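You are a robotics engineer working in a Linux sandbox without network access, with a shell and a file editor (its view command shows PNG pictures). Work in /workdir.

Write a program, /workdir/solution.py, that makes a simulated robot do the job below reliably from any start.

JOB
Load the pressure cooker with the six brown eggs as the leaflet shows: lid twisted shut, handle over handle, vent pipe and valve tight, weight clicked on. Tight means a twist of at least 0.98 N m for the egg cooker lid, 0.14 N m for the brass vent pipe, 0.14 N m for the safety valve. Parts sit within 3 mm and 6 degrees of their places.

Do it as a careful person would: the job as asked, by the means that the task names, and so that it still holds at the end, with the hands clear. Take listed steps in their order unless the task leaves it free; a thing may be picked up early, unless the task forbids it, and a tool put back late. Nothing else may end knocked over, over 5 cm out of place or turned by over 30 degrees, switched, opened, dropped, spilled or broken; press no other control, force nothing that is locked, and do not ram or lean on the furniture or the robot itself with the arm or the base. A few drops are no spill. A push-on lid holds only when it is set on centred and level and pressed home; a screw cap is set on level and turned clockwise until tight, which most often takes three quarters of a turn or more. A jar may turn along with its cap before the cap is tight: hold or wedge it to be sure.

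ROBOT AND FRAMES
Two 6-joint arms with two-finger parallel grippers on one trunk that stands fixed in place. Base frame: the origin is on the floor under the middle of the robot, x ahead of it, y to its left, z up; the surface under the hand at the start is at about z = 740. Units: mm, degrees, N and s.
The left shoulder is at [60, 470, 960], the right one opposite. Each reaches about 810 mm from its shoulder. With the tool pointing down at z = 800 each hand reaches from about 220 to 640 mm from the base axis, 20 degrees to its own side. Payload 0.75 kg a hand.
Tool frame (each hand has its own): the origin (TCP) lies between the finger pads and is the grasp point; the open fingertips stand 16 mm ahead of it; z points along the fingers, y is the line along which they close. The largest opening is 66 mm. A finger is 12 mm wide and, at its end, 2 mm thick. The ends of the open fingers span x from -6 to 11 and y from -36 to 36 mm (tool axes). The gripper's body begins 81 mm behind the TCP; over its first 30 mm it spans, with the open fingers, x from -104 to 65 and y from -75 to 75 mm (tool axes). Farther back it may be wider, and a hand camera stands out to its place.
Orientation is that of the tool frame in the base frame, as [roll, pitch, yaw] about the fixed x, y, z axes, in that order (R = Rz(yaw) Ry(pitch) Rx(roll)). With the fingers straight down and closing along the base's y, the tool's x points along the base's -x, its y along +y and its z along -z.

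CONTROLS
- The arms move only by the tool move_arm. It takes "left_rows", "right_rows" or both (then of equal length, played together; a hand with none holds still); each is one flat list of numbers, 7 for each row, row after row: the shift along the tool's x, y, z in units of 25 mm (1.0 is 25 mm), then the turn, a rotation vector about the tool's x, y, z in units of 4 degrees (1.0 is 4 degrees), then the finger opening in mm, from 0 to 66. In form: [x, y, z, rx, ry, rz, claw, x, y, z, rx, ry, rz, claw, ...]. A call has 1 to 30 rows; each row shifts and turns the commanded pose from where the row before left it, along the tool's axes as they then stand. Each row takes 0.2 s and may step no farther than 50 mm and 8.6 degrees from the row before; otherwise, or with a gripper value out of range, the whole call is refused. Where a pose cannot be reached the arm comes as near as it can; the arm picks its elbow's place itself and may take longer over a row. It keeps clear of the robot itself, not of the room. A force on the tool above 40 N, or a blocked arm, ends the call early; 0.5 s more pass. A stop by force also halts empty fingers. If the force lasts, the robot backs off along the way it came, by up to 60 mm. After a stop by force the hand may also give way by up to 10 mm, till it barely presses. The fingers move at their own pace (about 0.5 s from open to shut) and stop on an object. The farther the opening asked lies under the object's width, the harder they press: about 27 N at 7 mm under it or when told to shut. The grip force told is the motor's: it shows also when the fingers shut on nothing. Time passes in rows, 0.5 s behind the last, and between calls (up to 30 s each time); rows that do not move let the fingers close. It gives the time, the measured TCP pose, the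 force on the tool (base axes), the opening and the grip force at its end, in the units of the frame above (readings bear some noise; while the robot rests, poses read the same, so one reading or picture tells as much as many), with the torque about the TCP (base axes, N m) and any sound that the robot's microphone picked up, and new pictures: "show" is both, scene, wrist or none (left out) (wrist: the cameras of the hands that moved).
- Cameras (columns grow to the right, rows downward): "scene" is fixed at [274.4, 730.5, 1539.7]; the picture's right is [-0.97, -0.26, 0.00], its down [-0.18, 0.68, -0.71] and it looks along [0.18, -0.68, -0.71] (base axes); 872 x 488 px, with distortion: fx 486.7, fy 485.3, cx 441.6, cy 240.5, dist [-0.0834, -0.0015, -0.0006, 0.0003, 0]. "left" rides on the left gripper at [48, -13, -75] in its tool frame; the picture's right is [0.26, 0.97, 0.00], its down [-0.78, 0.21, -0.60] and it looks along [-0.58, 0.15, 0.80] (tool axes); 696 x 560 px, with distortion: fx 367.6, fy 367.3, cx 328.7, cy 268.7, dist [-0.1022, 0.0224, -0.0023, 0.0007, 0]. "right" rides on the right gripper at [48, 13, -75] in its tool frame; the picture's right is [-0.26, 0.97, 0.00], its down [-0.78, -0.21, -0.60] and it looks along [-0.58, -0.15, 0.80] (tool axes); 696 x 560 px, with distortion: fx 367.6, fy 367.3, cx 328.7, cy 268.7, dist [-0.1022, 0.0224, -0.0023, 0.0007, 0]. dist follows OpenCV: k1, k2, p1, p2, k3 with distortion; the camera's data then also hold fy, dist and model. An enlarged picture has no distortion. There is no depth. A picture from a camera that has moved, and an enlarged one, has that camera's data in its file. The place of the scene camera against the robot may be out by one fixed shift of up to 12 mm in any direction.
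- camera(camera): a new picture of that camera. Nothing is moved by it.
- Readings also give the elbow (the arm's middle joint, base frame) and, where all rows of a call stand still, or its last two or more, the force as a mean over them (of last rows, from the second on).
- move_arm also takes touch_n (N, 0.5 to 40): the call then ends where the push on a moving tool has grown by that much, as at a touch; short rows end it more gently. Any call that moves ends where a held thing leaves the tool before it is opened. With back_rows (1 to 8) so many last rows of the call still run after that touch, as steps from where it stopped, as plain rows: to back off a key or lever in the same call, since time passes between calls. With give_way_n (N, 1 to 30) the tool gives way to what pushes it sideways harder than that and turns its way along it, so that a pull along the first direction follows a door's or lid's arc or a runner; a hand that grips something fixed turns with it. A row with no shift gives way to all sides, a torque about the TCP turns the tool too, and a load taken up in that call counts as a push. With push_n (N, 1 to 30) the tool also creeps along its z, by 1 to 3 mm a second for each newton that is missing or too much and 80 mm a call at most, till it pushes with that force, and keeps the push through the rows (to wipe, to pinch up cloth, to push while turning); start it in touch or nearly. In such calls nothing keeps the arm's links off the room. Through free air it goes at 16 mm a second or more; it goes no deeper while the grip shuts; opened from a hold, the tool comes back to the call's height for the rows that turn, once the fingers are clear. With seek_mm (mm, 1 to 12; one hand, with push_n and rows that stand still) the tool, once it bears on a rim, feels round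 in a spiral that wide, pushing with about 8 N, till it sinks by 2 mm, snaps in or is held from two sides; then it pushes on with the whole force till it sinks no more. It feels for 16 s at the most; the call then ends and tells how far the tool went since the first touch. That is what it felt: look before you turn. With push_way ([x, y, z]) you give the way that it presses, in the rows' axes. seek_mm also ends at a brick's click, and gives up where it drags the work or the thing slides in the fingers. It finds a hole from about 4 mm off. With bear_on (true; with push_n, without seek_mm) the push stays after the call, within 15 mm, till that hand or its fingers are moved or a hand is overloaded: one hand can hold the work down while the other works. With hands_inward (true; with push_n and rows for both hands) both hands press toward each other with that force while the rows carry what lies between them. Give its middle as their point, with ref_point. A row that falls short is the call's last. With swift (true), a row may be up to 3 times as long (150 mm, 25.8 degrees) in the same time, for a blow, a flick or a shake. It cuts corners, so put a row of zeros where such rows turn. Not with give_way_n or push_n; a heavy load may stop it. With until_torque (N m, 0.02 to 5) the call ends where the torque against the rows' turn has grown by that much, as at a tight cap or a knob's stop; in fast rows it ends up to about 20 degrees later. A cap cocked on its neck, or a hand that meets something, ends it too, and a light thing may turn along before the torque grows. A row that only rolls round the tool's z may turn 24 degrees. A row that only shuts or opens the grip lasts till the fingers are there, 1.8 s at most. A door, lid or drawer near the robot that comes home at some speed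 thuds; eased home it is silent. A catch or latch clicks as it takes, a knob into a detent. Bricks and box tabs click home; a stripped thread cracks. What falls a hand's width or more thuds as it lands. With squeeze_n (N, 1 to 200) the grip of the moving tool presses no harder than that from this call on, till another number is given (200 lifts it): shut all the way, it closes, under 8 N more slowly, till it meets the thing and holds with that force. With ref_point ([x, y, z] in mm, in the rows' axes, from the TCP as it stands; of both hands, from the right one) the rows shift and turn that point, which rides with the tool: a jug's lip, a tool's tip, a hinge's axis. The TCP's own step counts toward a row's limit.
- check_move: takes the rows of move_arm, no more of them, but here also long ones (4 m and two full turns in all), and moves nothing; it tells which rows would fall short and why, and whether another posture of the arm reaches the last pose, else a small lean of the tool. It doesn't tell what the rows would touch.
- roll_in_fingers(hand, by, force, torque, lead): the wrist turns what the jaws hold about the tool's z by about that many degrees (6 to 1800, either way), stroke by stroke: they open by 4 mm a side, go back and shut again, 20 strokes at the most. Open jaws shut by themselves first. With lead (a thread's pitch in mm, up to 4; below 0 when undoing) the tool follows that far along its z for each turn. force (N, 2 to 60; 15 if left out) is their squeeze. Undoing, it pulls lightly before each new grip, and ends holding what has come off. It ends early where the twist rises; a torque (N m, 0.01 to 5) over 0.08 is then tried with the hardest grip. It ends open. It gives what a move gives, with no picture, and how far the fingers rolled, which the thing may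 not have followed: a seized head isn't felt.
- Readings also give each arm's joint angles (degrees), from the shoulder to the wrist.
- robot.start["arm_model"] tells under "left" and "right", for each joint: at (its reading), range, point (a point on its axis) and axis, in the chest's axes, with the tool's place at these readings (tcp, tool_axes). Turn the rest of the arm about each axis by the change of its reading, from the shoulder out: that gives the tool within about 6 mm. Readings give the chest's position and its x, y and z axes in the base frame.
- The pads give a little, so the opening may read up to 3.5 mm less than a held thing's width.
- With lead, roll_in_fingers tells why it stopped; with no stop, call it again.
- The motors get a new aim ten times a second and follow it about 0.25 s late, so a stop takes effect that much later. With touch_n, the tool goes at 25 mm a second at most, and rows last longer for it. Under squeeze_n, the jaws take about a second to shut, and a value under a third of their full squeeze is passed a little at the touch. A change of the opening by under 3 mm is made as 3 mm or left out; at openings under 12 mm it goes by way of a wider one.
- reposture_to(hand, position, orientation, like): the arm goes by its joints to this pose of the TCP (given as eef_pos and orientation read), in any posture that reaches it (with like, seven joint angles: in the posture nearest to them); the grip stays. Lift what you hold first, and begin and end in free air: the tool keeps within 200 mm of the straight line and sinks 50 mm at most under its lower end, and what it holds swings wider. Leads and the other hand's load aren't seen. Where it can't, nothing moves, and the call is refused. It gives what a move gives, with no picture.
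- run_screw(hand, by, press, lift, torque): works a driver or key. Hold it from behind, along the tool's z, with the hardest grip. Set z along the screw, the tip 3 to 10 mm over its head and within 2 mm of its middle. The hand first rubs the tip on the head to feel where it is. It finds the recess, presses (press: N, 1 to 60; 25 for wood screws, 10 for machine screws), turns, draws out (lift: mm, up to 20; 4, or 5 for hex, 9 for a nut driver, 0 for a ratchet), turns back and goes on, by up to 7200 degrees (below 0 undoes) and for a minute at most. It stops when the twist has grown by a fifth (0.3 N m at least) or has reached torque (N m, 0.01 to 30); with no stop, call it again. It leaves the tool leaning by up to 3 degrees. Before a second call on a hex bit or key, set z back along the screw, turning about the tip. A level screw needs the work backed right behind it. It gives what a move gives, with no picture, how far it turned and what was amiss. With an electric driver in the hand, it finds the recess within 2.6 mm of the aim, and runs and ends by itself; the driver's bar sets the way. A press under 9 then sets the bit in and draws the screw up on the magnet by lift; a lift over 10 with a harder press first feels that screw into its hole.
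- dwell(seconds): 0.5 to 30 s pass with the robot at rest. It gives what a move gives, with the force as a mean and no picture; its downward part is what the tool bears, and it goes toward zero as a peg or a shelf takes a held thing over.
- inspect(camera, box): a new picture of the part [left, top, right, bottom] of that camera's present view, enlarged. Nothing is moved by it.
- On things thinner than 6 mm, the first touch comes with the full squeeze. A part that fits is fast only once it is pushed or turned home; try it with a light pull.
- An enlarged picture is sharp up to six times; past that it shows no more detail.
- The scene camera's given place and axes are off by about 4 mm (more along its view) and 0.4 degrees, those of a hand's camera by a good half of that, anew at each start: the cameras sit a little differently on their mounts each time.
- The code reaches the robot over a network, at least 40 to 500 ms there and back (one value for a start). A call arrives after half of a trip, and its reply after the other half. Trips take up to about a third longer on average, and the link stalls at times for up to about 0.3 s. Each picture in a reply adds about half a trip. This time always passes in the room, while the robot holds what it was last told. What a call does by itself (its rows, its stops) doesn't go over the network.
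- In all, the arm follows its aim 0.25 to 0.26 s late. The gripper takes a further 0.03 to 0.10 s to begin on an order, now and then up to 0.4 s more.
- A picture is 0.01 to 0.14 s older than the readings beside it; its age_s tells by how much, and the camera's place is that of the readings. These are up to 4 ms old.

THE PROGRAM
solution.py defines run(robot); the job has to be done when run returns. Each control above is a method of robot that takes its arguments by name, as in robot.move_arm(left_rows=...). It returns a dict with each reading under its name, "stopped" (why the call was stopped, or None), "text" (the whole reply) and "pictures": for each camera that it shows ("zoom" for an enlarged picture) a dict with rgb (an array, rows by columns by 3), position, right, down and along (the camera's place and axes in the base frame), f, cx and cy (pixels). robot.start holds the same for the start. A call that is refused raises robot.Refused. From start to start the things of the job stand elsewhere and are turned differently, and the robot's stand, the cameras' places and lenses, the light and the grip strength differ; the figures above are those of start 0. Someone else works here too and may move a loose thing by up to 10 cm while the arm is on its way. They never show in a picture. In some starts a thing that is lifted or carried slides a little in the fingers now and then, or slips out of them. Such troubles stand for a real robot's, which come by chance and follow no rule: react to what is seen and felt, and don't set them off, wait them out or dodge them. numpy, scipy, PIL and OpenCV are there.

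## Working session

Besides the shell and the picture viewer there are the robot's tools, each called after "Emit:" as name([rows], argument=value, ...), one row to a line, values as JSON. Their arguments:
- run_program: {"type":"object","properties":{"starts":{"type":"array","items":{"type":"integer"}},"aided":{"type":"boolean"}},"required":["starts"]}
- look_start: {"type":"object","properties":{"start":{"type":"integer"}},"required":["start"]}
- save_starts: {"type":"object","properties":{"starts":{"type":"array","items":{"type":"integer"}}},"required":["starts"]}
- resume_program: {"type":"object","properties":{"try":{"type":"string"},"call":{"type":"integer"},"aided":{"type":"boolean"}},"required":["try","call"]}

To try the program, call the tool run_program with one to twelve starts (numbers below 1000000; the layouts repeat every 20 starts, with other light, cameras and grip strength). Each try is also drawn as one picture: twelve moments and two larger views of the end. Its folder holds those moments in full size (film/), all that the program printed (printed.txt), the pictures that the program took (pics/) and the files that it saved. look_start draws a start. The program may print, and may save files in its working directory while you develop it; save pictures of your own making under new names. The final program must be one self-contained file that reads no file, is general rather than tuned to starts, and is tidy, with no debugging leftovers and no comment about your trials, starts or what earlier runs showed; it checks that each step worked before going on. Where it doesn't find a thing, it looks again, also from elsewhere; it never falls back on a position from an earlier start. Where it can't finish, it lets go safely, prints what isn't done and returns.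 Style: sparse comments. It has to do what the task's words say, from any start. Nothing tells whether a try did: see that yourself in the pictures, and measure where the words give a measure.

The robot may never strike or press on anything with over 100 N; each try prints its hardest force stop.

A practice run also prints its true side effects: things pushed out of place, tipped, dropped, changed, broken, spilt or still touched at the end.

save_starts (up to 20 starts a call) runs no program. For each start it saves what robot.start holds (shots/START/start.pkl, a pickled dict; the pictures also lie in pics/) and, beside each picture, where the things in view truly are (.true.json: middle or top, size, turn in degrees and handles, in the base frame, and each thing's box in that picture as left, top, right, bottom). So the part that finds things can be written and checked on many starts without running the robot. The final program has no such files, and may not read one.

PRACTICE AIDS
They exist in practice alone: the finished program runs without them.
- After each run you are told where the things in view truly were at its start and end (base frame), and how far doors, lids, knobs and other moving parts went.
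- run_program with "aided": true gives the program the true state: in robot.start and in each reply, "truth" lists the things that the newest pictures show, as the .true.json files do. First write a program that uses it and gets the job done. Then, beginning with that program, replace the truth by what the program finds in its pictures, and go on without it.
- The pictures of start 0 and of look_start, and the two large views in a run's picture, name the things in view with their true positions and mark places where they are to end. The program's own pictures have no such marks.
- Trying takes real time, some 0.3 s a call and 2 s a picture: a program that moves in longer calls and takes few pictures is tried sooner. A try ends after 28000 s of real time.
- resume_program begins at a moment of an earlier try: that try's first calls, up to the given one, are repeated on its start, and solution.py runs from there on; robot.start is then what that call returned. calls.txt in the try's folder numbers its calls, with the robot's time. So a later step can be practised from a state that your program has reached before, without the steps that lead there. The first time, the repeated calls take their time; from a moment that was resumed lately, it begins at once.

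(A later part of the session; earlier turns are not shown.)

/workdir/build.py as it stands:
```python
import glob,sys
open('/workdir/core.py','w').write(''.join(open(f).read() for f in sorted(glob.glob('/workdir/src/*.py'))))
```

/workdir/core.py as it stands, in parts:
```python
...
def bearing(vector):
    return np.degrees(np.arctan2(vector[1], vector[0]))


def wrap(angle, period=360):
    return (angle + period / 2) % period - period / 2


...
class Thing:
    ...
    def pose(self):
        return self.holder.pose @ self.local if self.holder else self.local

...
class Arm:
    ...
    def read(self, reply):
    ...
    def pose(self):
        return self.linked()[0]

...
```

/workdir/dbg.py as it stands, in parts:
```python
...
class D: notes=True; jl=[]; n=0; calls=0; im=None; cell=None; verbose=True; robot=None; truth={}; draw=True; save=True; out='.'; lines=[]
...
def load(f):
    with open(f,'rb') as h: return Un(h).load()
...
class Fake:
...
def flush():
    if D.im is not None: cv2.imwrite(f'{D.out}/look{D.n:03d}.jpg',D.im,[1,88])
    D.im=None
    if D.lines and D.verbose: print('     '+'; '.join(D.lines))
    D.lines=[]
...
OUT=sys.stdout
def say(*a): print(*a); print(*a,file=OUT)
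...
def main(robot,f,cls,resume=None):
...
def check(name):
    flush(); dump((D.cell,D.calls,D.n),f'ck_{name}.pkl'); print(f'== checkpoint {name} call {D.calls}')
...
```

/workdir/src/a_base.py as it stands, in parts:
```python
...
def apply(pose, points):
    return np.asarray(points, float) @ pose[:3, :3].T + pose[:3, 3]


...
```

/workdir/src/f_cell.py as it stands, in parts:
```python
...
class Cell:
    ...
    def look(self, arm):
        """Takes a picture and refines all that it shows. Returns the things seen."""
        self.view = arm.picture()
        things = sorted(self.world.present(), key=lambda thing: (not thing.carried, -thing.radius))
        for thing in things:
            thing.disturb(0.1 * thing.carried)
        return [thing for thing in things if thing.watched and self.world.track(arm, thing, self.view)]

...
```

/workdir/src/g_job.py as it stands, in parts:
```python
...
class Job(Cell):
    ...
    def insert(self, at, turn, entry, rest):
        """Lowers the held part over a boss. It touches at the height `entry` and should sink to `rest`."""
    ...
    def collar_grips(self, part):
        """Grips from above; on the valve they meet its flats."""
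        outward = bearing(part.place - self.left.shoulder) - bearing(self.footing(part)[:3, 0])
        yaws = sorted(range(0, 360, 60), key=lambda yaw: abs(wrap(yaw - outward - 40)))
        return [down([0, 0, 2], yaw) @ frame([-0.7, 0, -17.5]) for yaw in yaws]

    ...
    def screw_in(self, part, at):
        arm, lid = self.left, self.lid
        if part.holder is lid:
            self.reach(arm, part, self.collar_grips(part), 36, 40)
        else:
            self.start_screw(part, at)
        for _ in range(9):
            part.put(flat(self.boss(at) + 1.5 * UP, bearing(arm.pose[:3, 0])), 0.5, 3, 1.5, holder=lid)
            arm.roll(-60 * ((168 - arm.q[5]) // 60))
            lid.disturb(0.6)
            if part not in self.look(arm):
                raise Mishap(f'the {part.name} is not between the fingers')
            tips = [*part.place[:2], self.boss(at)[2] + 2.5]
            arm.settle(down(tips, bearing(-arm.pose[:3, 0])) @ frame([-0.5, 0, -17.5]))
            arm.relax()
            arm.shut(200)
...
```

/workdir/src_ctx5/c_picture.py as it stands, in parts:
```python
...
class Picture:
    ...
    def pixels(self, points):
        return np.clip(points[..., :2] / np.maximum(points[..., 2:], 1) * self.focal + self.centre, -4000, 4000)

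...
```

```bash
cd /workdir; sed -n 104,130p runs/031_start26/log.txt | cut -c1-250; cat crop.py
```

```text
   [609] l fingers 40 {} gap 40.5 force 0.1 at [434.   77.9 899.9]
   [610] l n5 at [434.9  78.2 980.9] lag [-0.8 -0.4 -1.   0.1  0.3 -0.2] F [-10.1  10.6  -4. ] M [-0.09, -0.01, 0.0] gap 40.5
   [611] inspect {'camera': 'right', 'box': [354, 321, 462, 430]} | None | 4.88 times; it has an f, cx and cy of its own
  look 88 [612] left at [434.9  78.2 980.9]
     lid 0.80/10/146 [436.7  80.1 842. ] 259.2; vent pipe 0.76/4/70 [436.   81.2 879.8]
== checkpoint pipedone call 612
   [613] l n17 at [382.3 304.2 956.1] lag [ 1.9 -0.1 -5.6  0.5  0.5  0. ] F [ 6.7 -3.9  1.9] M [-0.01, 0.11, -0.06] gap 66.1
   [614] l n3 at [382.8 303.7 866.6] lag [ 1.9 -0.2  2.2  0.  -0.4 -0.1] F [ 0.7 -0.1  2.3] M [0.03, 0.03, -0.07] gap 66.1
  look 89 [615] left at [382.8 303.7 866.6]
     weight 0.76/2/66 [383.7 238.4 751.8]; safety valve 0.88/0/70 [384.  303.4 763.9] 59.8
   [616] l n3 at [384.6 303.4 828.6] lag [ 0.2  0.   0.3  0.  -0.3 -0.4] F [ 1.1 -1.1  2.8] M [0.09, 0.05, 0.03] gap 39.1
  look 90 [617] left at [384.6 303.4 828.6]
     weight 0.85/1/81 [383.7 238.5 751.8]; safety valve 0.88/0/70 [384.  303.4 763.9] 59.8
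   [618] l n2 at [385.1 303.  820.7] lag [-0.4  0.4  0.7  0.3  0.2  0.3] F [ 0.1 -0.3  2.7] M [-0.02, 0.1, 0.11] gap 39.1 supp -0.3
   [619] l n2 at [384.7 303.1 812.7] lag [0.  0.3 1.2 0.2 0.2 0.3] F [ 0.1 -0.2  2.8] M [0.01, 0.06, 0.0] gap 39.1 supp 0.0
   [620] l n2 at [383.8 303.6 805.7] lag [ 0.9 -0.2  0.6  0.  -0.2  0.1] F [-0.2  0.   2.3] M [0.01, -0.01, -0.07] gap 39.1 supp -0.5
   [621] l n2 at [384.9 302.9 799.8] lag [-0.1  0.5 -0.9  0.1 -0.   0.1] F [0.9 0.5 2.3] M [0.05, 0.06, -0.04] gap 39.1 supp -0.5
   [622] l n3 at [385.  302.2 791.6] lag [-0.2  1.2 -0.2  0.1  0.1  0.1] F [1.6 0.  2.5] M [0.04, 0.11, -0.08] gap 39.1 supp -0.3
   [623] l n2 at [385.5 301.7 783.7] lag [-0.8  1.6  0.2  0.2  0.1  0.1] F [1.4 0.5 3. ] M [0.01, 0.05, 0.05] gap 39.1 supp 0.2
   [624] l fingers 0 {'squeeze_n': 200} gap 25.6 force 32.9 at [385.3 302.5 783.3]
   [625] l fingers 0 {} gap 25.6 force 32.9 at [385.3 302.5 783.3]
   NOTE gripped: safety valve est [384.  303.4 763.9] yaw 359.8 tilt 0.1 [-0.  -0.1] | true [380. 304. 764.] yaw 270 tilt 0 z [756.0, 780.0] 
   [627] l n5 at [385.3 303.9 822.9] lag [ 0.2 -1.4  0.4 -0.4  0.  -0.2] F [ 0.6  0.5 -5.1] M [-0.08, -0.04, -0.03] gap 25.6
  look 91 [628] left at [385.3 303.9 822.9]
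     safety valve 0.87/1/69 [ 1.3  0.1 20.5] 59.5 t0.7; weight 0.80/1/82 [383.7 238.4 751.8]
   NOTE lifted: safety valve est [384.3 304.1 802.6] yaw 0.6 tilt 0.6 [ 0.4 -0.4] | true [380. 305. 804.] yaw 270 tilt 0 z [796.0, 820.0] 
   [630] l n11 at [386.3 305.7 948.7] lag [-0.7 -1.9  0.7  0.1  0.2  0.3] F [-0.1 -0.7 -5.2] M [0.03, -0.08, 0.03] gap 24.7
"""crop.py run look thing [half_mm] ... -> pics/m.png : raw and overlay crops round a thing"""
import sys; from dbg import *
D.robot=Fake(None)
tiles=[]
for spec in sys.argv[2:]:
    n,name,half=spec.split(':'); half=float(half)
    c,side,r=load(f'runs/{sys.argv[1]}/look{int(n):03d}.pkl'); arm=getattr(c,side); arm.robot=Fake(r)
    for t in c.world.things: t.watched=getattr(t,'watched',True)
    D.draw=False; c.look(arm); pic=c.view
    t=getattr(c,name.split('@')[0]); at=np.array(eval(name.split('@')[1]),float) if '@' in name else t.solids[0].middle
    view=inverse(arm.camera); ctr=apply(view@t.pose,at); px=pic.pixels(ctr); h=half*pic.focal/ctr[2]; k=200/h
    M=np.array([[k,0,200-k*px[0]],[0,k,200-k*px[1]]]); im=cv2.warpAffine(pic.rgb[:,:,::-1],M,(400,400),flags=cv2.INTER_CUBIC); ov=im.copy()
    World.SPACING=2.5
    for o in c.world.present():
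        pts,_,free,_,_=c.world.edges(arm,o,pic); q=pic.pixels(apply(view@o.pose,pts[free]))@M[:,:2].T+M[:,2]
        for p in q:
            if 0<p[0]<400 and 0<p[1]<400: cv2.circle(ov,tuple(np.rint(p*4).astype(int)),4,(0,255,0),-1,cv2.LINE_AA,2)
    World.SPACING=7
    cv2.putText(im,f'{spec} {200/half:.1f}px/mm',(4,14),0,.45,(255,255,0)); tiles.append(np.vstack([im,ov]))
cv2.imwrite('pics/m.png',np.hstack(tiles))
```

```bash
cd /workdir; python3 build.py; python3 crop.py 031_start26 89:valve:30 90:valve:30 91:valve:30 2>&1 | tail -3
```

```text
(no output)
```

View /workdir/pics/m.png

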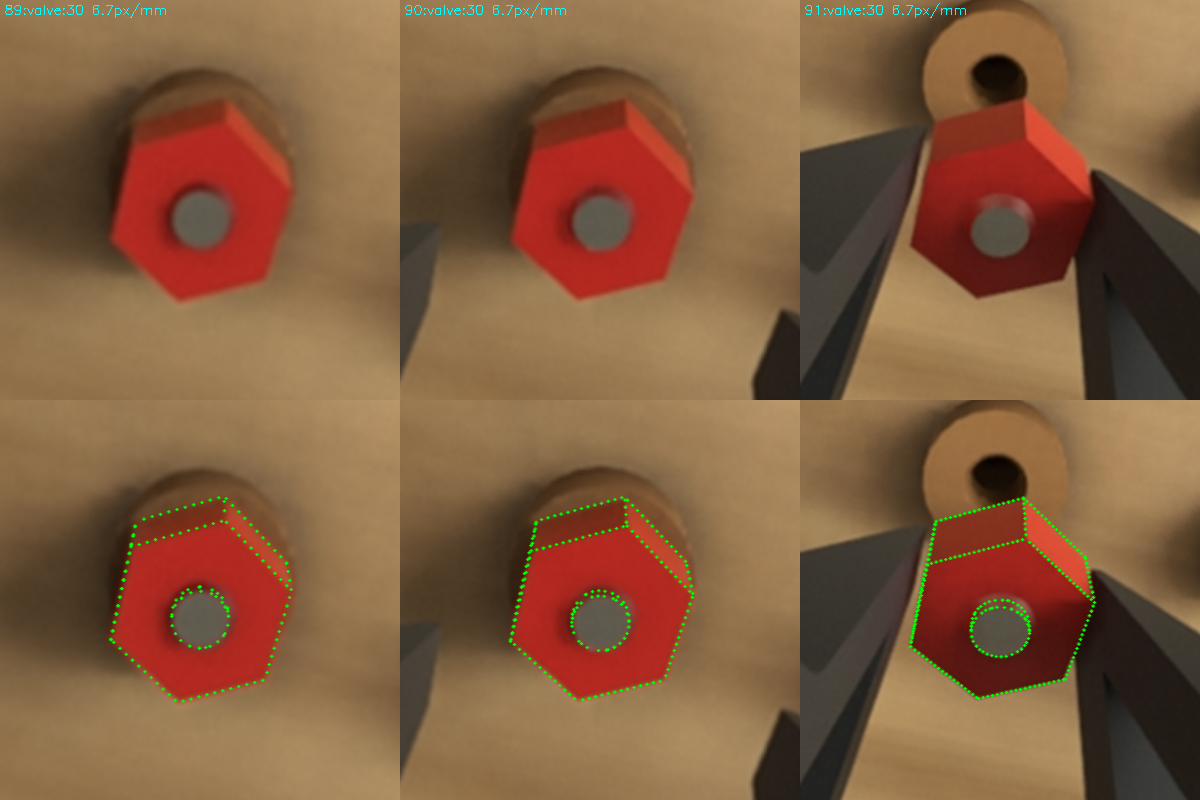

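```bash
cd /workdir; python3 - <<'E'
def sub(f,a,b,n=1):
    s=open(f).read(); assert s.count(a)>=1,(f,a); open(f,'w').write(s.replace(a,b) if n==0 else s.replace(a,b,n))
f='src/g_job.py'
sub(f,'''        """Grips from above; on the valve they meet its flats."""\n''','')
sub(f,"yaws = sorted(range(0, 360, 60), key=lambda yaw: abs(wrap(yaw - outward - 40)))","yaws = sorted(range(30, 360, 60), key=lambda yaw: abs(wrap(yaw - outward - 40)))")
sub(f,"bearing(arm.pose[:3, 0])), 0.5","bearing(arm.pose[:3, 1])), 0.5",0)
s=open('dbg.py').read()
s+='''
def mark(c,steps):
    c.done=13-len(steps); check(f'{c.done:02d}'); say(f'step {c.done} done at t={c.left.reply["clock"]:.0f}/{c.right.reply["clock"]:.0f} attempt {c.attempt}') if c.attempt or not steps else None
Job.mark=mark; Job.done=0
def loud(*a,**k):
    flush(); print(*a,**k)
    if sys.stdout is not OUT: print(f'[{D.calls}]',*a,**k,file=OUT)
core.print=loud
'''
open('dbg.py','w').write(s)
E
cat > build.py <<'E'
import glob,sys
s=''.join(open(f).read() for f in sorted(glob.glob('/workdir/src/*.py')))
open('/workdir/core.py','w').write(s)
open('/workdir/final.py','w').write(''.join(l for l in s.splitlines(True) if not l.rstrip().endswith('# dev')))
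E
python3 build.py; python3 -m pyflakes final.py 2>&1 | head; cp solution.py old_sol031.py
cat > solution.py <<'E'
import sys; sys.path.insert(0,'/workdir')
from dbg import *
def run(robot): main(robot,Job.work,Job)
E
python3 -c "import dbg"
```

```text
python3.13: No module named pyflakes
```

Emit:
run_program(starts=[27,28], aided=true)

```text
start 27: the program ran to its end; ended at 1094 s after 679 calls; force stops 0; side effects: none; picture: runs/032_start27/film.png
truly, at the start (base frame, mm): egg rack middle [570.0, -275.0, 797.0], turned -90.0 degrees; brown egg middle [433.0, -270.0, 785.0], turned -90.0 degrees; brown egg middle [433.0, -335.0, 785.0], turned -90.0 degrees; brown egg middle [433.0, -400.0, 785.0], turned -90.0 degrees; brown egg middle [371.0, -270.0, 785.0], turned -90.0 degrees; brown egg middle [371.0, -335.0, 785.0], turned -90.0 degrees; brown egg middle [371.0, -400.0, 785.0], turned -90.0 degrees; egg cooker lid middle [502.0, 236.0, 779.0], turned -55.0 degrees; brass vent pipe middle [380.0, 370.0, 777.0], turned -90.0 degrees; safety valve middle [380.0, 305.0, 768.0], turned -90.0 degrees; whistle weight middle [380.0, 240.0, 770.0], turned -90.0 degrees; egg cooker pot middle [508.0, -51.0, 802.0], turned -50.0 degrees; cooker parts board middle [500.0, -20.0, 754.0], turned -90.0 degrees
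truly, at the end (base frame, mm): egg cooker lid middle [433.0, 27.0, 869.0], turned -10.0 degrees; brass vent pipe middle [443.0, 84.0, 893.0], turned -16.0 degrees; safety valve middle [454.0, 141.0, 884.0], turned -12.0 degrees; whistle weight middle [443.0, 84.0, 910.0], turned -76.0 degrees
step 13 done at t=1085/685 attempt 0
calls 679 looks 111 cpu 49 wall 1583

start 28: the program ran to its end; ended at 70 s after 35 calls; force stops 0; side effects: none; picture: runs/032_start28/film.png
truly, at the start (base frame, mm): egg rack middle [570.0, -275.0, 797.0], turned -90.0 degrees; brown egg middle [433.0, -270.0, 785.0], turned -90.0 degrees; brown egg middle [433.0, -335.0, 785.0], turned -90.0 degrees; brown egg middle [433.0, -400.0, 785.0], turned -90.0 degrees; brown egg middle [371.0, -270.0, 785.0], turned -90.0 degrees; brown egg middle [371.0, -335.0, 785.0], turned -90.0 degrees; brown egg middle [371.0, -400.0, 785.0], turned -90.0 degrees; egg cooker lid middle [502.0, 236.0, 779.0], turned -55.0 degrees; brass vent pipe middle [380.0, 370.0, 777.0], turned -90.0 degrees; safety valve middle [380.0, 305.0, 768.0], turned -90.0 degrees; whistle weight middle [380.0, 240.0, 770.0], turned -90.0 degrees; egg cooker pot middle [508.0, -51.0, 802.0], turned -50.0 degrees; cooker parts board middle [500.0, -20.0, 754.0], turned -90.0 degrees
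truly, at the end (base frame, mm): egg rack middle [570.0, -275.0, 797.0], turned -90.0 degrees; brown egg middle [433.0, -270.0, 785.0], turned -90.0 degrees; brown egg middle [433.0, -335.0, 785.0], turned -90.0 degrees; brown egg middle [433.0, -400.0, 785.0], turned -90.0 degrees; brown egg middle [371.0, -270.0, 785.0], turned -90.0 degrees; brown egg middle [371.0, -335.0, 785.0], turned -90.0 degrees; brown egg middle [371.0, -400.0, 785.0], turned -90.0 degrees; egg cooker lid middle [502.0, 236.0, 779.0], turned -55.0 degrees; brass vent pipe middle [380.0, 370.0, 777.0], turned -90.0 degrees; safety valve middle [380.0, 305.0, 768.0], turned -90.0 degrees; whistle weight middle [380.0, 240.0, 770.0], turned -90.0 degrees
[31] Stopped: not found: vent pipe. Not done: finding the parts, the rack into the pot, egg 1 into the rack, egg 2 into the rack, egg 3 into the rack, egg 4 into the rack, egg 5 into the rack, egg 6 into the rack, the lid onto the pot, twisting the lid shut, screwing the vent pipe in, screwing the safety valve in, clicking the weight on
calls 35 looks 14 cpu 9 wall 61
```

```bash
cd /workdir; grep "NOTE\|checkpoint" runs/032_start27/log.txt | cut -c1-230; cat runs/032_start28/log.txt | cut -c1-330
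```

```text
== checkpoint 01 call 19
   NOTE slid: pot est [ 438.8 -111.   752. ] yaw 220.2 tilt 0.0 [-0.  0.] | true [ 437.2 -111.8  752. ] yaw 220 tilt 0 z [752.0, 852.0] 
   NOTE gripped: rack est [ 571.8 -272.8  752.1] yaw 30.2 tilt 0.2 [-0.1  0. ] | true [ 570. -275.  752.] yaw 270 tilt 0 z [752.0, 842.0] 
   NOTE lifted: rack est [ 570.8 -272.5  866.8] yaw 30.6 tilt 0.2 [ 0.2 -0.1] | true [ 570. -275.  868.] yaw 270 tilt 0 z [868.0, 960.0] 
   NOTE set down: rack est [ 439.3 -108.8  755.4] yaw 10.1 tilt 0.2 [-0.1 -0.2] | true [ 438. -111.  756.] yaw 250 tilt 0 z [756.0, 846.0] 
   NOTE left [-1.6 -0.4  0.4] 0.2: rack est [ 438.6 -109.4  752.3] yaw 10.3 tilt 0.1 [ 0.1 -0. ] | true [ 438. -111.  756.] yaw 250 tilt 0 z [756.0, 846.0] 
   NOTE left: pot est [ 437.7 -110.7  751.9] yaw 220.1 tilt 0.1 [-0.1  0. ] | true [ 437.2 -111.8  752. ] yaw 220 tilt 0 z [752.0, 852.0] 
== checkpoint 02 call 89
   NOTE gripped: egg 2 est [ 433.9 -267.9  785.1] yaw 359.8 tilt 0.0 [-0.  0.] | true [ 433. -270.  785.] yaw 0 tilt 1 z [757.0, 814.0] 
   NOTE lifted: egg 2 est [ 435.4 -267.6  830.7] yaw 359.9 tilt 0.5 [-0.3  0.4] | true [ 435. -269.  832.] yaw 0 tilt 1 z [804.0, 861.0] 
   NOTE over: egg 2 est [ 418.6 -163.3  844.3] yaw 114.8 tilt 1.3 [0.4 1.3] | true [ 418. -166.  845.] yaw 0 tilt 1 z [817.0, 874.0] 
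   NOTE set down [-0.1 -0.5  0.6]: egg 2 est [ 418.4 -163.4  790. ] yaw 115.1 tilt 1.5 [0.6 1.4] | true [ 418. -166.  791.] yaw 0 tilt 1 z [763.0, 819.0] 
   NOTE left True [ 0.1 -0.1  0.3]: egg 2 est [ 418.4 -162.5  789.8] yaw 115.2 tilt 0.7 [-0.7 -0. ] | true [ 418. -165.  791.] yaw 0 tilt 1 z [763.0, 819.0] 
== checkpoint 03 call 128
   NOTE gripped: egg 4 est [ 434. -332.  785.] yaw 358.6 tilt 0.0 [-0. -0.] | true [ 433. -335.  785.] yaw 0 tilt 0 z [757.0, 813.0] 
   NOTE lifted: egg 4 est [ 435.4 -331.5  829.4] yaw 359.3 tilt 1.1 [-0.9  0.5] | true [ 435. -334.  830.] yaw 0 tilt 0 z [802.0, 858.0] 
   NOTE over: egg 4 est [ 476.1 -151.4  844.6] yaw 355.2 tilt 2.1 [-0.9  1.8] | true [ 477. -155.  845.] yaw 0 tilt 0 z [817.0, 874.0] 
   NOTE set down [ 0.1 -0.5 -0.1]: egg 4 est [ 474.8 -152.2  789.9] yaw 354.7 tilt 2.0 [-0.9  1.8] | true [ 475. -156.  791.] yaw 0 tilt 0 z [763.0, 819.0] 
   NOTE left True [-0.   0.1 -0.5]: egg 4 est [ 474.2 -152.7  789.6] yaw 354.5 tilt 0.5 [0.3 0.4] | true [ 475. -156.  791.] yaw 0 tilt 0 z [763.0, 819.0] 
== checkpoint 04 call 167
   NOTE gripped: egg 3 est [ 434.4 -396.9  785.2] yaw 0.9 tilt 0.0 [-0. -0.] | true [ 433. -400.  785.] yaw 0 tilt 0 z [757.0, 813.0] 
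   NOTE lifted: egg 3 est [ 435.2 -396.4  830.1] yaw 0.9 tilt 0.9 [-0.7  0.5] | true [ 434. -399.  831.] yaw 0 tilt 1 z [803.0, 859.0] 
   NOTE over: egg 3 est [ 495.9 -101.4  844. ] yaw 54.9 tilt 2.0 [-2.  0.] | true [ 496. -104.  845.] yaw 0 tilt 0 z [817.0, 873.0] 
   NOTE set down [-0.1 -0.6  0.1]: egg 3 est [ 494.9 -100.   790.2] yaw 55.1 tilt 2.2 [-2.2 -0.3] | true [ 495. -102.  792.] yaw 0 tilt 1 z [763.0, 820.0] 
   NOTE left True [-0.4  0.1 -0.5]: egg 3 est [494.6 -99.5 789.7] yaw 55.0 tilt 0.1 [-0.   0.1] | true [ 495. -102.  791.] yaw 0 tilt 1 z [763.0, 819.0] 
== checkpoint 05 call 206
   NOTE gripped: egg 1 est [ 371.6 -267.6  785. ] yaw 1.1 tilt 0.1 [-0.1 -0. ] | true [ 371. -270.  785.] yaw 0 tilt 0 z [757.0, 813.0] 
   NOTE lifted: egg 1 est [ 370.7 -267.4  828.8] yaw 0.9 tilt 1.5 [-0.1 -1.5] | true [ 371. -270.  830.] yaw 0 tilt 0 z [801.0, 858.0] 
   NOTE over: egg 1 est [459.5 -55.3 844.2] yaw 340.0 tilt 1.9 [ 0.  -1.9] | true [460. -58. 845.] yaw 0 tilt 0 z [816.0, 873.0] 
   NOTE set down [ 0.1 -0.2 -0.7]: egg 1 est [458.1 -54.5 789.8] yaw 340.8 tilt 1.8 [-0.4 -1.7] | true [458. -57. 791.] yaw 0 tilt 0 z [763.0, 819.0] 
   NOTE left True [-0.4 -0.3 -1.2]: egg 1 est [457.5 -54.8 789.3] yaw 340.6 tilt 0.2 [ 0.2 -0. ] | true [458. -57. 791.] yaw 0 tilt 0 z [763.0, 819.0] 
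== checkpoint 06 call 246
   NOTE gripped: egg 6 est [ 372.2 -332.6  785.1] yaw 1.2 tilt 0.0 [-0. -0.] | true [ 371. -335.  785.] yaw 0 tilt 0 z [757.0, 813.0] 
   NOTE lifted: egg 6 est [ 376.  -332.5  830.7] yaw 0.2 tilt 1.0 [ 0.2 -1. ] | true [ 375. -335.  832.] yaw 0 tilt 0 z [804.0, 860.0] 
   NOTE over: egg 6 est [400.  -65.3 846.2] yaw 26.0 tilt 0.7 [-0.2 -0.7] | true [400. -67. 847.] yaw 0 tilt 0 z [818.0, 875.0] 
   NOTE set down [0.4 0.8 1.1]: egg 6 est [401.  -63.7 791.7] yaw 26.1 tilt 1.2 [-0.7 -1. ] | true [401. -66. 792.] yaw 0 tilt 0 z [764.0, 820.0] 
   NOTE left True [-0.3 -0.4 -0.3]: egg 6 est [400.4 -65.1 790.2] yaw 26.2 tilt 0.8 [-0.7  0.3] | true [401. -67. 791.] yaw 0 tilt 2 z [762.0, 820.0] 
== checkpoint 07 call 286
   NOTE gripped: egg 5 est [ 372.5 -397.5  785.1] yaw 360.0 tilt 0.0 [-0. -0.] | true [ 371. -400.  785.] yaw 0 tilt 0 z [757.0, 813.0] 
   NOTE lifted: egg 5 est [ 374.4 -397.2  829.9] yaw 359.8 tilt 0.4 [ 0.2 -0.3] | true [ 373. -400.  831.] yaw 0 tilt 1 z [802.0, 859.0] 
   NOTE over: egg 5 est [ 381.3 -120.1  846.1] yaw 24.9 tilt 1.2 [1.1 0.5] | true [ 381. -122.  847.] yaw 0 tilt 1 z [819.0, 875.0] 
   NOTE set down [ 0.2  0.3 -0.4]: egg 5 est [ 381.  -118.5  790.2] yaw 25.2 tilt 1.0 [ 1.  -0.1] | true [ 381. -121.  791.] yaw 0 tilt 1 z [763.0, 819.0] 
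   NOTE left True [ 0.2 -0.2 -1.4]: egg 5 est [ 381.  -118.9  789.1] yaw 25.1 tilt 0.7 [-0.7  0.2] | true [ 381. -121.  791.] yaw 0 tilt 1 z [763.0, 819.0] 
== checkpoint 08 call 325
   NOTE gripped: lid est [549.1 271.  751.7] yaw 214.9 tilt 0.2 [-0.1 -0.1] | true [549.9 270.6 752. ] yaw 215 tilt 0 z [752.0, 806.0] 
   NOTE lifted: lid est [549.9 274.9 888.2] yaw 214.9 tilt 1.9 [ 1.9 -0.1] | true [550.9 272.6 886. ] yaw 215 tilt 1 z [886.0, 947.0] 
   NOTE slid: pot est [450.2  78.2 751.8] yaw 259.6 tilt 0.1 [0.1 0.1] | true [451.4  77.8 752. ] yaw 260 tilt 0 z [752.0, 852.0] 
   NOTE over: lid est [449.6  75.9 876.7] yaw 281.1 tilt 1.1 [0.8 0.7] | true [449.8  74.8 873. ] yaw 284 tilt 1 z [873.0, 932.0] 
   NOTE close: lid est [449.1  80.6 861.3] yaw 284.8 tilt 0.4 [ 0.2 -0.3] | true [448.9  78.9 858. ] yaw 287 tilt 1 z [858.0, 916.0] 
   NOTE set down: lid est [451.4  79.9 843.3] yaw 284.4 tilt 0.2 [-0.2 -0. ] | true [450.9  77.9 842. ] yaw 287 tilt 0 z [842.0, 897.0] 
   NOTE released [-0.8  1.1 89.7] 27.3: lid est [452.4  80.4 841.3] yaw 286.2 tilt 0.3 [0.2 0.2] | true [450.9  77.9 842. ] yaw 287 tilt 0 z [842.0, 897.0] 
   NOTE released: pot est [450.8  79.5 751.6] yaw 258.9 tilt 0.3 [0.2 0.1] | true [450.4  78.8 752. ] yaw 260 tilt 0 z [752.0, 852.0] 
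== checkpoint 09 call 391
   NOTE ready: lid est [451.3  80.5 842.6] yaw 287.0 tilt 0.1 [0.  0.1] | true [450.9  77.9 842. ] yaw 287 tilt 0 z [842.0, 897.0] 
   NOTE turning: lid est [451.3  80.5 842.6] yaw 287.0 tilt 0.1 [0.  0.1] | true [445.1  77.1 842. ] yaw 263 tilt 0 z [842.0, 896.0] 
   NOTE turning: pot est [451.2  80.9 751.6] yaw 259.7 tilt 0.2 [0.1 0.1] | true [445.1  77.4 752. ] yaw 258 tilt 0 z [752.0, 852.0] 
   NOTE turned: lid est [445.1  80.7 841.7] yaw 263.3 tilt 0.1 [ 0.1 -0. ] | true [445.1  77.1 842. ] yaw 263 tilt 0 z [842.0, 896.0] 
   NOTE turned: pot est [444.9  80.5 751.5] yaw 257.7 tilt 0.2 [0.1 0.1] | true [445.1  77.4 752. ] yaw 258 tilt 0 z [752.0, 852.0] 
   NOTE tight 3.2: lid est [445.7  80.8 842. ] yaw 263.0 tilt 0.1 [-0.1  0. ] | true [445.2  76.8 842. ] yaw 261 tilt 0 z [842.0, 896.0] 
   NOTE tight: pot est [445.2  80.3 751.6] yaw 257.8 tilt 0.1 [0.1 0.1] | true [445.9  76.3 752. ] yaw 257 tilt 0 z [752.0, 852.0] 
== checkpoint 10 call 462
   NOTE gripped: vent pipe est [379.2 371.2 764. ] yaw 356.1 tilt 0.0 [-0. -0.] | true [380. 370. 764.] yaw 0 tilt 0 z [756.0, 798.0] 
   NOTE lifted: vent pipe est [380.3 370.6 804. ] yaw 356.3 tilt 0.6 [-0.2  0.6] | true [381. 370. 804.] yaw 0 tilt 0 z [796.0, 838.0] 
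   NOTE over: vent pipe est [444.4  78.9 905.6] yaw 71.1 tilt 0.6 [ 0.3 -0.5] | true [444.  77. 906.] yaw 0 tilt 1 z [898.0, 940.0] 
   NOTE over: lid est [445.4  78.8 842.2] yaw 260.9 tilt 0.2 [0.1 0.2] | true [445.2  76.8 842. ] yaw 261 tilt 0 z [842.0, 896.0] 
   NOTE in [-0.  -0.2  3.9]: vent pipe est [445.4  78.8 883.8] yaw 71.2 tilt 0.1 [0.  0.1] | true [446.  77. 884.] yaw 0 tilt 0 z [876.0, 918.0] 
   NOTE started [0.1 0.4 2.5]: vent pipe est [445.6  78.4 882.4] yaw 132.1 tilt 0.1 [0.1 0.1] | true [446.  77. 883.] yaw 0 tilt 0 z [875.0, 917.0] 
   NOTE turn False: vent pipe est [445.1  78.2 882.7] yaw 253.9 tilt 0.1 [0.1 0. ] | true [446.  78. 882.] yaw 0 tilt 0 z [874.0, 916.0] 
   NOTE turn False: vent pipe est [445.5  78.8 881.8] yaw 255.4 tilt 0.0 [ 0. -0.] | true [445.  78. 881.] yaw 0 tilt 0 z [873.0, 915.0] 
   NOTE turn True: vent pipe est [445.3  79.  881.1] yaw 253.8 tilt 0.0 [ 0. -0.] | true [444.  80. 880.] yaw 0 tilt 0 z [872.0, 914.0] 
   NOTE tight [-0.   0.2 -0.3]: vent pipe est [445.   80.1 879.8] yaw 357.7 tilt 0.0 [-0.  0.] | true [444.  80. 880.] yaw 0 tilt 0 z [872.0, 914.0] 
   NOTE tight: lid est [444.9  79.9 842.4] yaw 261.6 tilt 0.1 [0.1 0. ] | true [445.2  79.8 842. ] yaw 261 tilt 0 z [842.0, 896.0] 
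== checkpoint 11 call 541
   NOTE gripped: safety valve est [379.9 305.8 763.8] yaw 0.2 tilt 0.1 [ 0.  -0.1] | true [380. 305. 764.] yaw 270 tilt 0 z [756.0, 780.0] 
   NOTE lifted: safety valve est [381.8 306.3 801.5] yaw 0.3 tilt 0.4 [0.1 0.4] | true [382. 306. 801.] yaw 270 tilt 0 z [793.0, 818.0] 
   NOTE over: safety valve est [453.8 138.2 908.3] yaw 80.0 tilt 0.4 [-0.2 -0.4] | true [454. 137. 908.] yaw 350 tilt 0 z [900.0, 925.0] 
   NOTE over: lid est [444.7  80.  842.4] yaw 261.5 tilt 0.1 [0.1 0. ] | true [445.2  79.8 842. ] yaw 261 tilt 0 z [842.0, 896.0] 
   NOTE in [-0.   0.2  3.8]: safety valve est [453.4 138.2 883.8] yaw 79.9 tilt 0.2 [-0.1 -0.2] | true [453. 137. 885.] yaw 350 tilt 0 z [877.0, 901.0] 
   NOTE started [-0.4 -0.1  2.9]: safety valve est [453.2 138.3 882.9] yaw 140.5 tilt 0.6 [-0.2 -0.6] | true [453. 137. 883.] yaw 50 tilt 0 z [875.0, 899.0] 
   NOTE turn False: safety valve est [453.6 138.6 882.4] yaw 259.8 tilt 0.1 [-0.1  0. ] | true [453. 138. 882.] yaw 110 tilt 0 z [874.0, 898.0] 
   NOTE turn False: safety valve est [453.1 139.5 881.3] yaw 260.0 tilt 0.0 [-0.  0.] | true [453. 140. 881.] yaw 170 tilt 0 z [873.0, 897.0] 
   NOTE turn True: safety valve est [453.2 141.2 880.3] yaw 259.5 tilt 0.0 [-0. -0.] | true [453. 142. 880.] yaw 348 tilt 0 z [872.0, 896.0] 
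   NOTE tight [ 0.1 -0.1 -0.5]: safety valve est [453.  142.1 879.5] yaw 18.2 tilt 0.0 [ 0. -0.] | true [453. 142. 880.] yaw 348 tilt 0 z [872.0, 896.0] 
   NOTE tight: lid est [443.1  84.5 842.4] yaw 260.4 tilt 0.1 [0.1 0. ] | true [442.2  84.6 842. ] yaw 260 tilt 0 z [842.0, 896.0] 
== checkpoint 12 call 619
   NOTE gripped: weight est [379.4 240.6 752. ] yaw 359.9 tilt 0.1 [ 0.1 -0. ] | true [381. 241. 752.] yaw 0 tilt 0 z [752.0, 788.0] 
   NOTE lifted: weight est [379.7 241.5 790.4] yaw 359.7 tilt 0.5 [-0.4  0.3] | true [381. 241. 791.] yaw 0 tilt 0 z [791.0, 827.0] 
   NOTE over: weight est [442.5  84.8 935.6] yaw 25.5 tilt 0.2 [ 0.2 -0.1] | true [442.  84. 933.] yaw 0 tilt 1 z [933.0, 970.0] 
   NOTE over: lid est [444.   85.5 842.6] yaw 259.3 tilt 0.1 [0.1 0.1] | true [442.2  84.6 842. ] yaw 260 tilt 0 z [842.0, 896.0] 
   NOTE in [-0.7 -0.9 13.3]: weight est [443.4  84.7 893.5] yaw 24.9 tilt 0.1 [-0.1  0.1] | true [443.  85. 893.] yaw 0 tilt 2 z [893.0, 930.0] 
   NOTE to press: weight est [443.5  85.6 894.9] yaw 25.1 tilt 0.1 [-0.1  0.1] | true [443.  85. 893.] yaw 0 tilt 0 z [893.0, 929.0] 
   NOTE pressed: weight est [443.5  85.6 894.9] yaw 25.1 tilt 0.1 [-0.1  0.1] | true [443.  84. 892.] yaw 0 tilt 0 z [892.0, 928.0] 
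   NOTE end [-0.  -0.3 14. ]: weight est [443.5  85.6 894.3] yaw 24.9 tilt 0.1 [-0.1  0. ] | true [443.  84. 892.] yaw 0 tilt 0 z [892.0, 928.0] 
== checkpoint 13 call 675
   [1] l n12 at [ 257.4  402.7 1063. ] lag [ 2.6 -2.7 -3.   0.7  1.2 -0.2] F [ 4.2 -2.7  2.9] M [0.01, -0.09, 0.08] gap 66.1
   [2] r n4 at [ 328.8 -295.  1062.1] lag [ 1.2  5.  -2.1  0.2  0.5  0.1] F [5.5 3.6 3.1] M [-0.02, 0.11, -0.11] gap 66.1
  look 1 [3] right at [ 328.8 -295.  1062.1]
     fingers 0.89/2/82; S:rack 0.95/0/153 [ 571.5 -307.9  752. ] 22.5; S:egg 1 0.92/0/70 [ 428.4 -349.9  785. ]; S:egg 2 0.92/0/70 [ 358.7 -406.3  785. ]; S:egg 3 0.89/0/70 [ 436.6 -285.8  785. ]; S:egg 4 0.91/0/70 [ 367.1 -342.2  785. ]; S:egg 5 0.91/0/70 [ 419.7 -414.3  785. ]; S:egg 6 0.89/0/70 [ 375. -278.  785.]
   [4] r n6 at [ 371.  -146.3 1045.1] lag [-1.  -3.7  4.9  0.3  0.1  0. ] F [-5.6 -5.8 -3.1] M [0.0, 0.07, -0.07] gap 66.1
  look 2 [5] right at [ 371.  -146.3 1045.1]
     rack 0.95/10/158 [ 564.3 -294.3  752. ] 26.9; egg 1 0.71/4/22; egg 3 0.90/0/53; S:pot 0.86/0/270 [550.5 -34.  752. ] 218.7
   [6] r n6 at [ 448.4 -249.5 1018.3] lag [ 1.5 -0.5  1.7 -0.1 -0.6  0.1] F [-2.7 -1.6  0.3] M [-0.13, 0.08, -0.04] gap 66.1
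  look 3 [7] right at [ 448.4 -249.5 1018.3]
     pot 0.72/4/267 [551.4 -31.2 752. ] 219.3; rack 0.96/2/142 [ 572.7 -285.1  752. ] 29.1
   [8] r n25 at [ 439.7 -229.4 1021.9] lag [ 0.3 -0.5 -2.1 -0.3 -0.1 -0.6] F [-6.8 -3.9 -2.7] M [0.0, -0.09, 0.05] gap 66.1
  look 4 [9] right at [ 439.7 -229.4 1021.9]
     pot 0.80/3/29 [552.3 -29.8 751.9] 219.4; rack 0.96/0/128 [ 573.4 -284.3  752. ] 29.2; egg 1 0.92/0/70; egg 2 0.86/0/70; egg 3 0.92/0/70; egg 4 0.82/0/70; egg 5 0.91/0/70; egg 6 0.84/0/70
   [10] r n12 at [ 258.5 -402.9 1060.5] lag [ 1.4  3.2 -0.5 -0.4  1.   0.4] F [4.2 2.5 2. ] M [0.11, -0.08, -0.05] gap 66.1
   [11] l n5 at [ 330.1  289.3 1058.6] lag [-0.1  0.7  1.4 -0.5 -0.2  0.2] F [-4.5  4.5 -4. ] M [-0.05, -0.03, -0.1] gap 66.1
  look 5 [12] left at [ 330.1  289.3 1058.6]
     fingers 0.88/3/78; S:lid 0.83/0/152 [552.3 278.3 752. ] 215.9; S:safety valve 0.83/0/70 [380.6 309.3 764. ] 0.6; S:weight 0.68/1/60 [382.1 244.1 752. ]; S:NO vent pipe 0.41/0/70 [376.5 369.6 764. ]
   [13] l n6 at [ 370.1  149.9 1049.6] lag [-0.1  0.1  0.3 -0.5 -0.1  0.1] F [-5.8  6.4 -2.6] M [0.1, 0.1, 0.09] gap 66.1
  look 6 [14] left at [ 370.1  149.9 1049.6]
     lid 0.83/1/167 [552.5 273.9 752. ] 215.3; pot 0.71/2/165 [545.1 -22.8 751.9] 220.1; S:NO vent pipe 0.38/0/66 [767.5  32.9 764. ]
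   [15] l n7 at [ 448.3  248.8 1016. ] lag [ 1.6  1.3  3.9  0.4 -0.5 -0.2] F [-1.1 -0.4  2.6] M [0.03, -0.06, 0.1] gap 66.1
  look 7 [16] left at [ 448.3  248.8 1016. ]
     lid 0.91/2/165 [553.1 267.7 752. ] 214.4; pot 0.72/1/212 [546.  -23.4 751.9] 219.9
   [17] l n25 at [ 440.2  228.6 1017.8] lag [-0.2  1.4  2.1 -0.1 -0.4  0.6] F [-6.8  4.6 -2.9] M [-0.01, -0.11, -0.12] gap 66.1
  look 8 [18] left at [ 440.2  228.6 1017.8]
     lid 0.93/1/156 [552.8 267.7 752. ] 214.6; weight 0.67/2/58 [381.9 238.5 752. ]; safety valve 0.68/1/70 [381.9 303.5 763.9] 59.0; S:NO vent pipe 0.54/0/65 [382.8 368.3 764. ]; S:NO vent pipe 0.45/0/65 [386.8 356.4 764. ]
   [19] l n12 at [ 460.9  281.5 1048.4] lag [-0.9 -1.5  1.5 -0.  -0.  -0.6] F [-1.7 -0.4 -4. ] M [-0.07, -0.06, 0.08] gap 66.1
  look 9 [20] left at [ 460.9  281.5 1048.4]
     lid 0.91/0/166 [552.2 268.  752. ] 214.7; pot 0.66/1/58 [545.6 -23.  751.8] 220.0; S:NO vent pipe 0.44/0/33 [381.2 368.9 764. ]; S:NO vent pipe 0.44/0/35 [383.6 361.5 764. ]
   [21] l n6 at [ 351.4  400.4 1029. ] lag [-1.4 -0.3  0.9  0.   0.3  0.1] F [ 5.1 -1.7  2.9] M [0.06, 0.1, 0.08] gap 66.1
  look 10 [22] left at [ 351.4  400.4 1029. ]
     lid 0.72/2/121 [551.5 268.7 752. ] 214.6; weight 0.75/1/59 [381.2 239.4 752.1]; safety valve 0.76/0/70 [381.5 304.3 763.9] 59.0; S:NO vent pipe 0.57/0/70 [381.4 369.8 764. ]
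   [23] l n8 at [ 348.4  159.3 1031.7] lag [ 1.8  0.6 -1.8 -0.2  0.3  0. ] F [-5.5  7.  -3.3] M [-0.12, -0.01, -0.09] gap 66.1
  look 11 [24] left at [ 348.4  159.3 1031.7]
     lid 0.80/0/158 [552.2 268.4 752. ] 214.5; pot 0.78/1/83 [545.4 -22.1 751.9] 217.5; weight 0.75/1/61 [381.5 239.5 752. ]; safety valve 0.79/0/70 [381.9 304.4 763.9] 59.0; S:NO vent pipe 0.44/0/65 [381.8 369.5 764. ]; S:NO vent pipe 0.52/0/67 [378.7 361.5 764. ]
   [25] l n9 at [ 481.1  400.9 1027.6] lag [-1.  -0.8  2.4  0.5 -0.5 -0.3] F [-8.9  0.9 -4.2] M [0.03, -0.09, 0.08] gap 66.1
  look 12 [26] left at [ 481.1  400.9 1027.6]
     lid 0.76/2/168 [551.9 268.5 752. ] 214.6; weight 0.71/0/60 [381.3 239.3 752.1]; safety valve 0.83/0/47 [381.7 304.2 763.9] 59.2
   [27] l n12 at [397.6 331.8 980.9] lag [ 2.3 -1.8 -1.1 -0.1  0.5  0.6] F [ 7.9 -1.4  0.2] M [0.05, -0.05, -0.1] gap 66.1
  look 13 [28] left at [397.6 331.8 980.9]
     lid 0.77/2/130 [552.1 268.5 751.9] 214.5; weight 0.70/1/50 [381.3 239.4 752.1]; safety valve 0.88/0/70 [381.6 304.3 763.9] 59.2; S:NO vent pipe 0.39/0/70 [381.4 368.8 764. ]
   [29] l n16 at [ 377.4  100.2 1041. ] lag [ 2.7 -0.2 -1.1 -0.4  0.5 -0.2] F [-6.   7.7 -4.6] M [-0.13, -0.03, 0.1] gap 66.1
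  look 14 [30] left at [ 377.4  100.2 1041. ]
     lid 0.81/2/109 [552.1 268.5 751.9] 214.6; pot 0.78/3/208 [545.3 -22.3 751.9] 218.0; rack 0.80/1/101 [ 569.2 -276.6  752.1] 29.8; S:NO vent pipe 0.37/0/67 [ 445.9 -222.3  764. ]
   [31] l n11 at [ 261.2  398.7 1065.5] lag [-1.4  1.4 -5.4  0.9  0.7 -0.3] F [ 3.7 -2.1  2.7] M [-0.02, -0.09, 0.1] gap 66.1
Stopped: not found: vent pipe. Not done: finding the parts, the rack into the pot, egg 1 into the rack, egg 2 into the rack, egg 3 into the rack, egg 4 into the rack, egg 5 into the rack, egg 6 into the rack, the lid onto the pot, twisting the lid shut, screwing the vent pipe in, screwing the safety valve in, clicking the weight
   [32] r fingers 66 {} gap 66.1 force 0.1 at [ 255.5 -400.5 1059.9]
   [33] r n1 at [ 260.6 -399.3 1059.2] lag [-0.6 -0.7  0.8  0.  -0.3 -0.4] F [-4.4 -0.4 -4.5] M [0.05, -0.12, 0.06] gap 66.1
   [34] l fingers 66 {} gap 66.1 force 0.1 at [ 260.4  399.  1065. ]
   [35] l n1 at [ 261.3  399.5 1057.6] lag [-1.2  0.5  2.3 -0.1 -0.6 -0.2] F [1.1 1.1 2.5] M [-0.03, 0.09, -0.03] gap 66.1
calls 35 looks 14 cpu 9 wall 61
```

View /workdir/runs/032_start27/film.png

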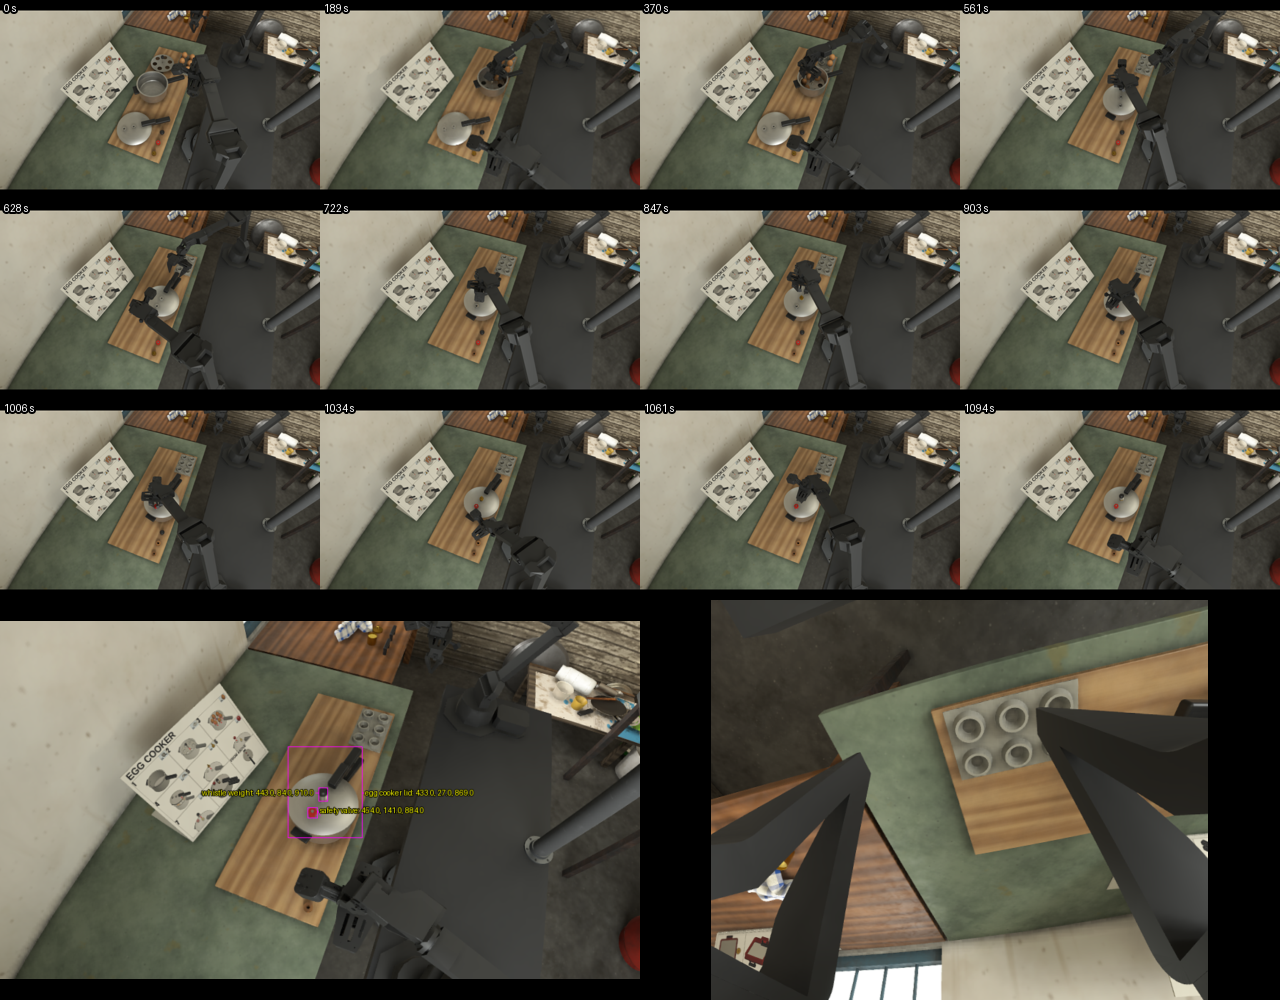

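```bash
cd /workdir; cat > crop2.py <<'E'
"""crop2.py run look:x,y,z:half ... raw crops round a world point"""
import sys; from dbg import *
D.robot=Fake(None); tiles=[]
for spec in sys.argv[1:]:
    run,n,at,half=spec.split(':'); half=float(half)
    c,side,r=load(f'runs/{run}/look{int(n):03d}.pkl'); arm=getattr(c,side); arm.robot=Fake(r); D.draw=False; c.look(arm); pic=c.view
    ctr=apply(inverse(arm.camera),np.array(eval(at),float)); px=pic.pixels(ctr); h=half*pic.focal/ctr[2]; k=150/h
    M=np.array([[k,0,150-k*px[0]],[0,k,150-k*px[1]]]); im=cv2.warpAffine(pic.rgb[:,:,::-1],M,(300,300),flags=cv2.INTER_CUBIC)
    ed=cv2.warpAffine(np.uint8(pic.apart.min(0)==0)*255,M,(300,300),flags=cv2.INTER_NEAREST)
    cv2.putText(im,f'{n} {ctr[2]:.0f} f{pic.faint:.1f}',(4,14),0,.45,(255,255,0)); tiles.append(np.vstack([im,cv2.cvtColor(ed,cv2.COLOR_GRAY2BGR)]))
cv2.imwrite('pics/m.png',np.hstack(tiles))
E
python3 crop2.py 032_start28:5:380,370,775:35 032_start28:8:380,370,775:35 032_start28:10:380,370,775:35 032_start28:13:380,370,775:35 032_start27:5:380,370,775:35 >/dev/null; grep -h "S:.*pipe" runs/0{23,32}*/log.txt | cut -c1-250 | head
```

```text
     fingers 0.91/9/75; S:lid 0.61/1/142 [545.7 280.7 752. ] 213.6; S:safety valve 0.89/0/70 [379.2 318.4 764. ] 0.6; S:weight 0.64/0/70 [377.5 253.8 752. ]; S:NO vent pipe 0.55/0/68 [379.7 382.8 764. ]
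     lid 0.86/11/167 [550.8 281.2 752. ] 216.0; pot 0.80/5/172 [541.6 -19.4 751.9] 221.0; weight 0.70/1/34 [378.5 240.9 752. ]; S:NO vent pipe 0.36/0/66 [753. 137. 764.]
     lid 0.87/3/161 [552.  267.7 752.1] 214.2; pot 0.76/1/209 [543.7 -21.8 751.9] 218.0; S:NO vent pipe 0.38/0/36 [758.7 162.1 764. ]; S:NO vent pipe 0.46/0/22 [655.1   2.6 764. ]
     lid 0.94/1/149 [552.5 267.4 752.1] 214.3; weight 0.68/0/70 [381.9 239.5 752. ]; safety valve 0.71/0/70 [383.2 304.6 764. ] 0.4; S:vent pipe 0.69/0/65 [384. 370. 764.]
     fingers 0.91/1/81; S:lid 0.85/2/150 [545.7 264.4 752. ] 213.8; S:safety valve 0.88/0/70 [374.9 301.9 764. ] 59.5; S:weight 0.74/0/60 [373.9 236.4 752. ]; S:NO vent pipe 0.49/0/70 [371.4 363.1 764. ]
     lid 0.87/0/160 [547.2 272.2 752. ] 215.4; weight 0.77/0/59 [377.  240.2 752. ]; safety valve 0.82/0/70 [376.2 305.5 763.9] 0.7; S:vent pipe 0.76/0/66 [375.8 370.6 764. ]
     fingers 0.88/3/78; S:lid 0.83/0/152 [552.3 278.3 752. ] 215.9; S:safety valve 0.83/0/70 [380.6 309.3 764. ] 0.6; S:weight 0.68/1/60 [382.1 244.1 752. ]; S:NO vent pipe 0.41/0/70 [376.5 369.6 764. ]
     lid 0.83/1/167 [552.5 273.9 752. ] 215.3; pot 0.71/2/165 [545.1 -22.8 751.9] 220.1; S:NO vent pipe 0.38/0/66 [767.5  32.9 764. ]
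     lid 0.93/1/156 [552.8 267.7 752. ] 214.6; weight 0.67/2/58 [381.9 238.5 752. ]; safety valve 0.68/1/70 [381.9 303.5 763.9] 59.0; S:NO vent pipe 0.54/0/65 [382.8 368.3 764. ]; S:NO vent pipe 0.45/0/65 [386.8 356.4 764. ]
     lid 0.91/0/166 [552.2 268.  752. ] 214.7; pot 0.66/1/58 [545.6 -23.  751.8] 220.0; S:NO vent pipe 0.44/0/33 [381.2 368.9 764. ]; S:NO vent pipe 0.44/0/35 [383.6 361.5 764. ]
```

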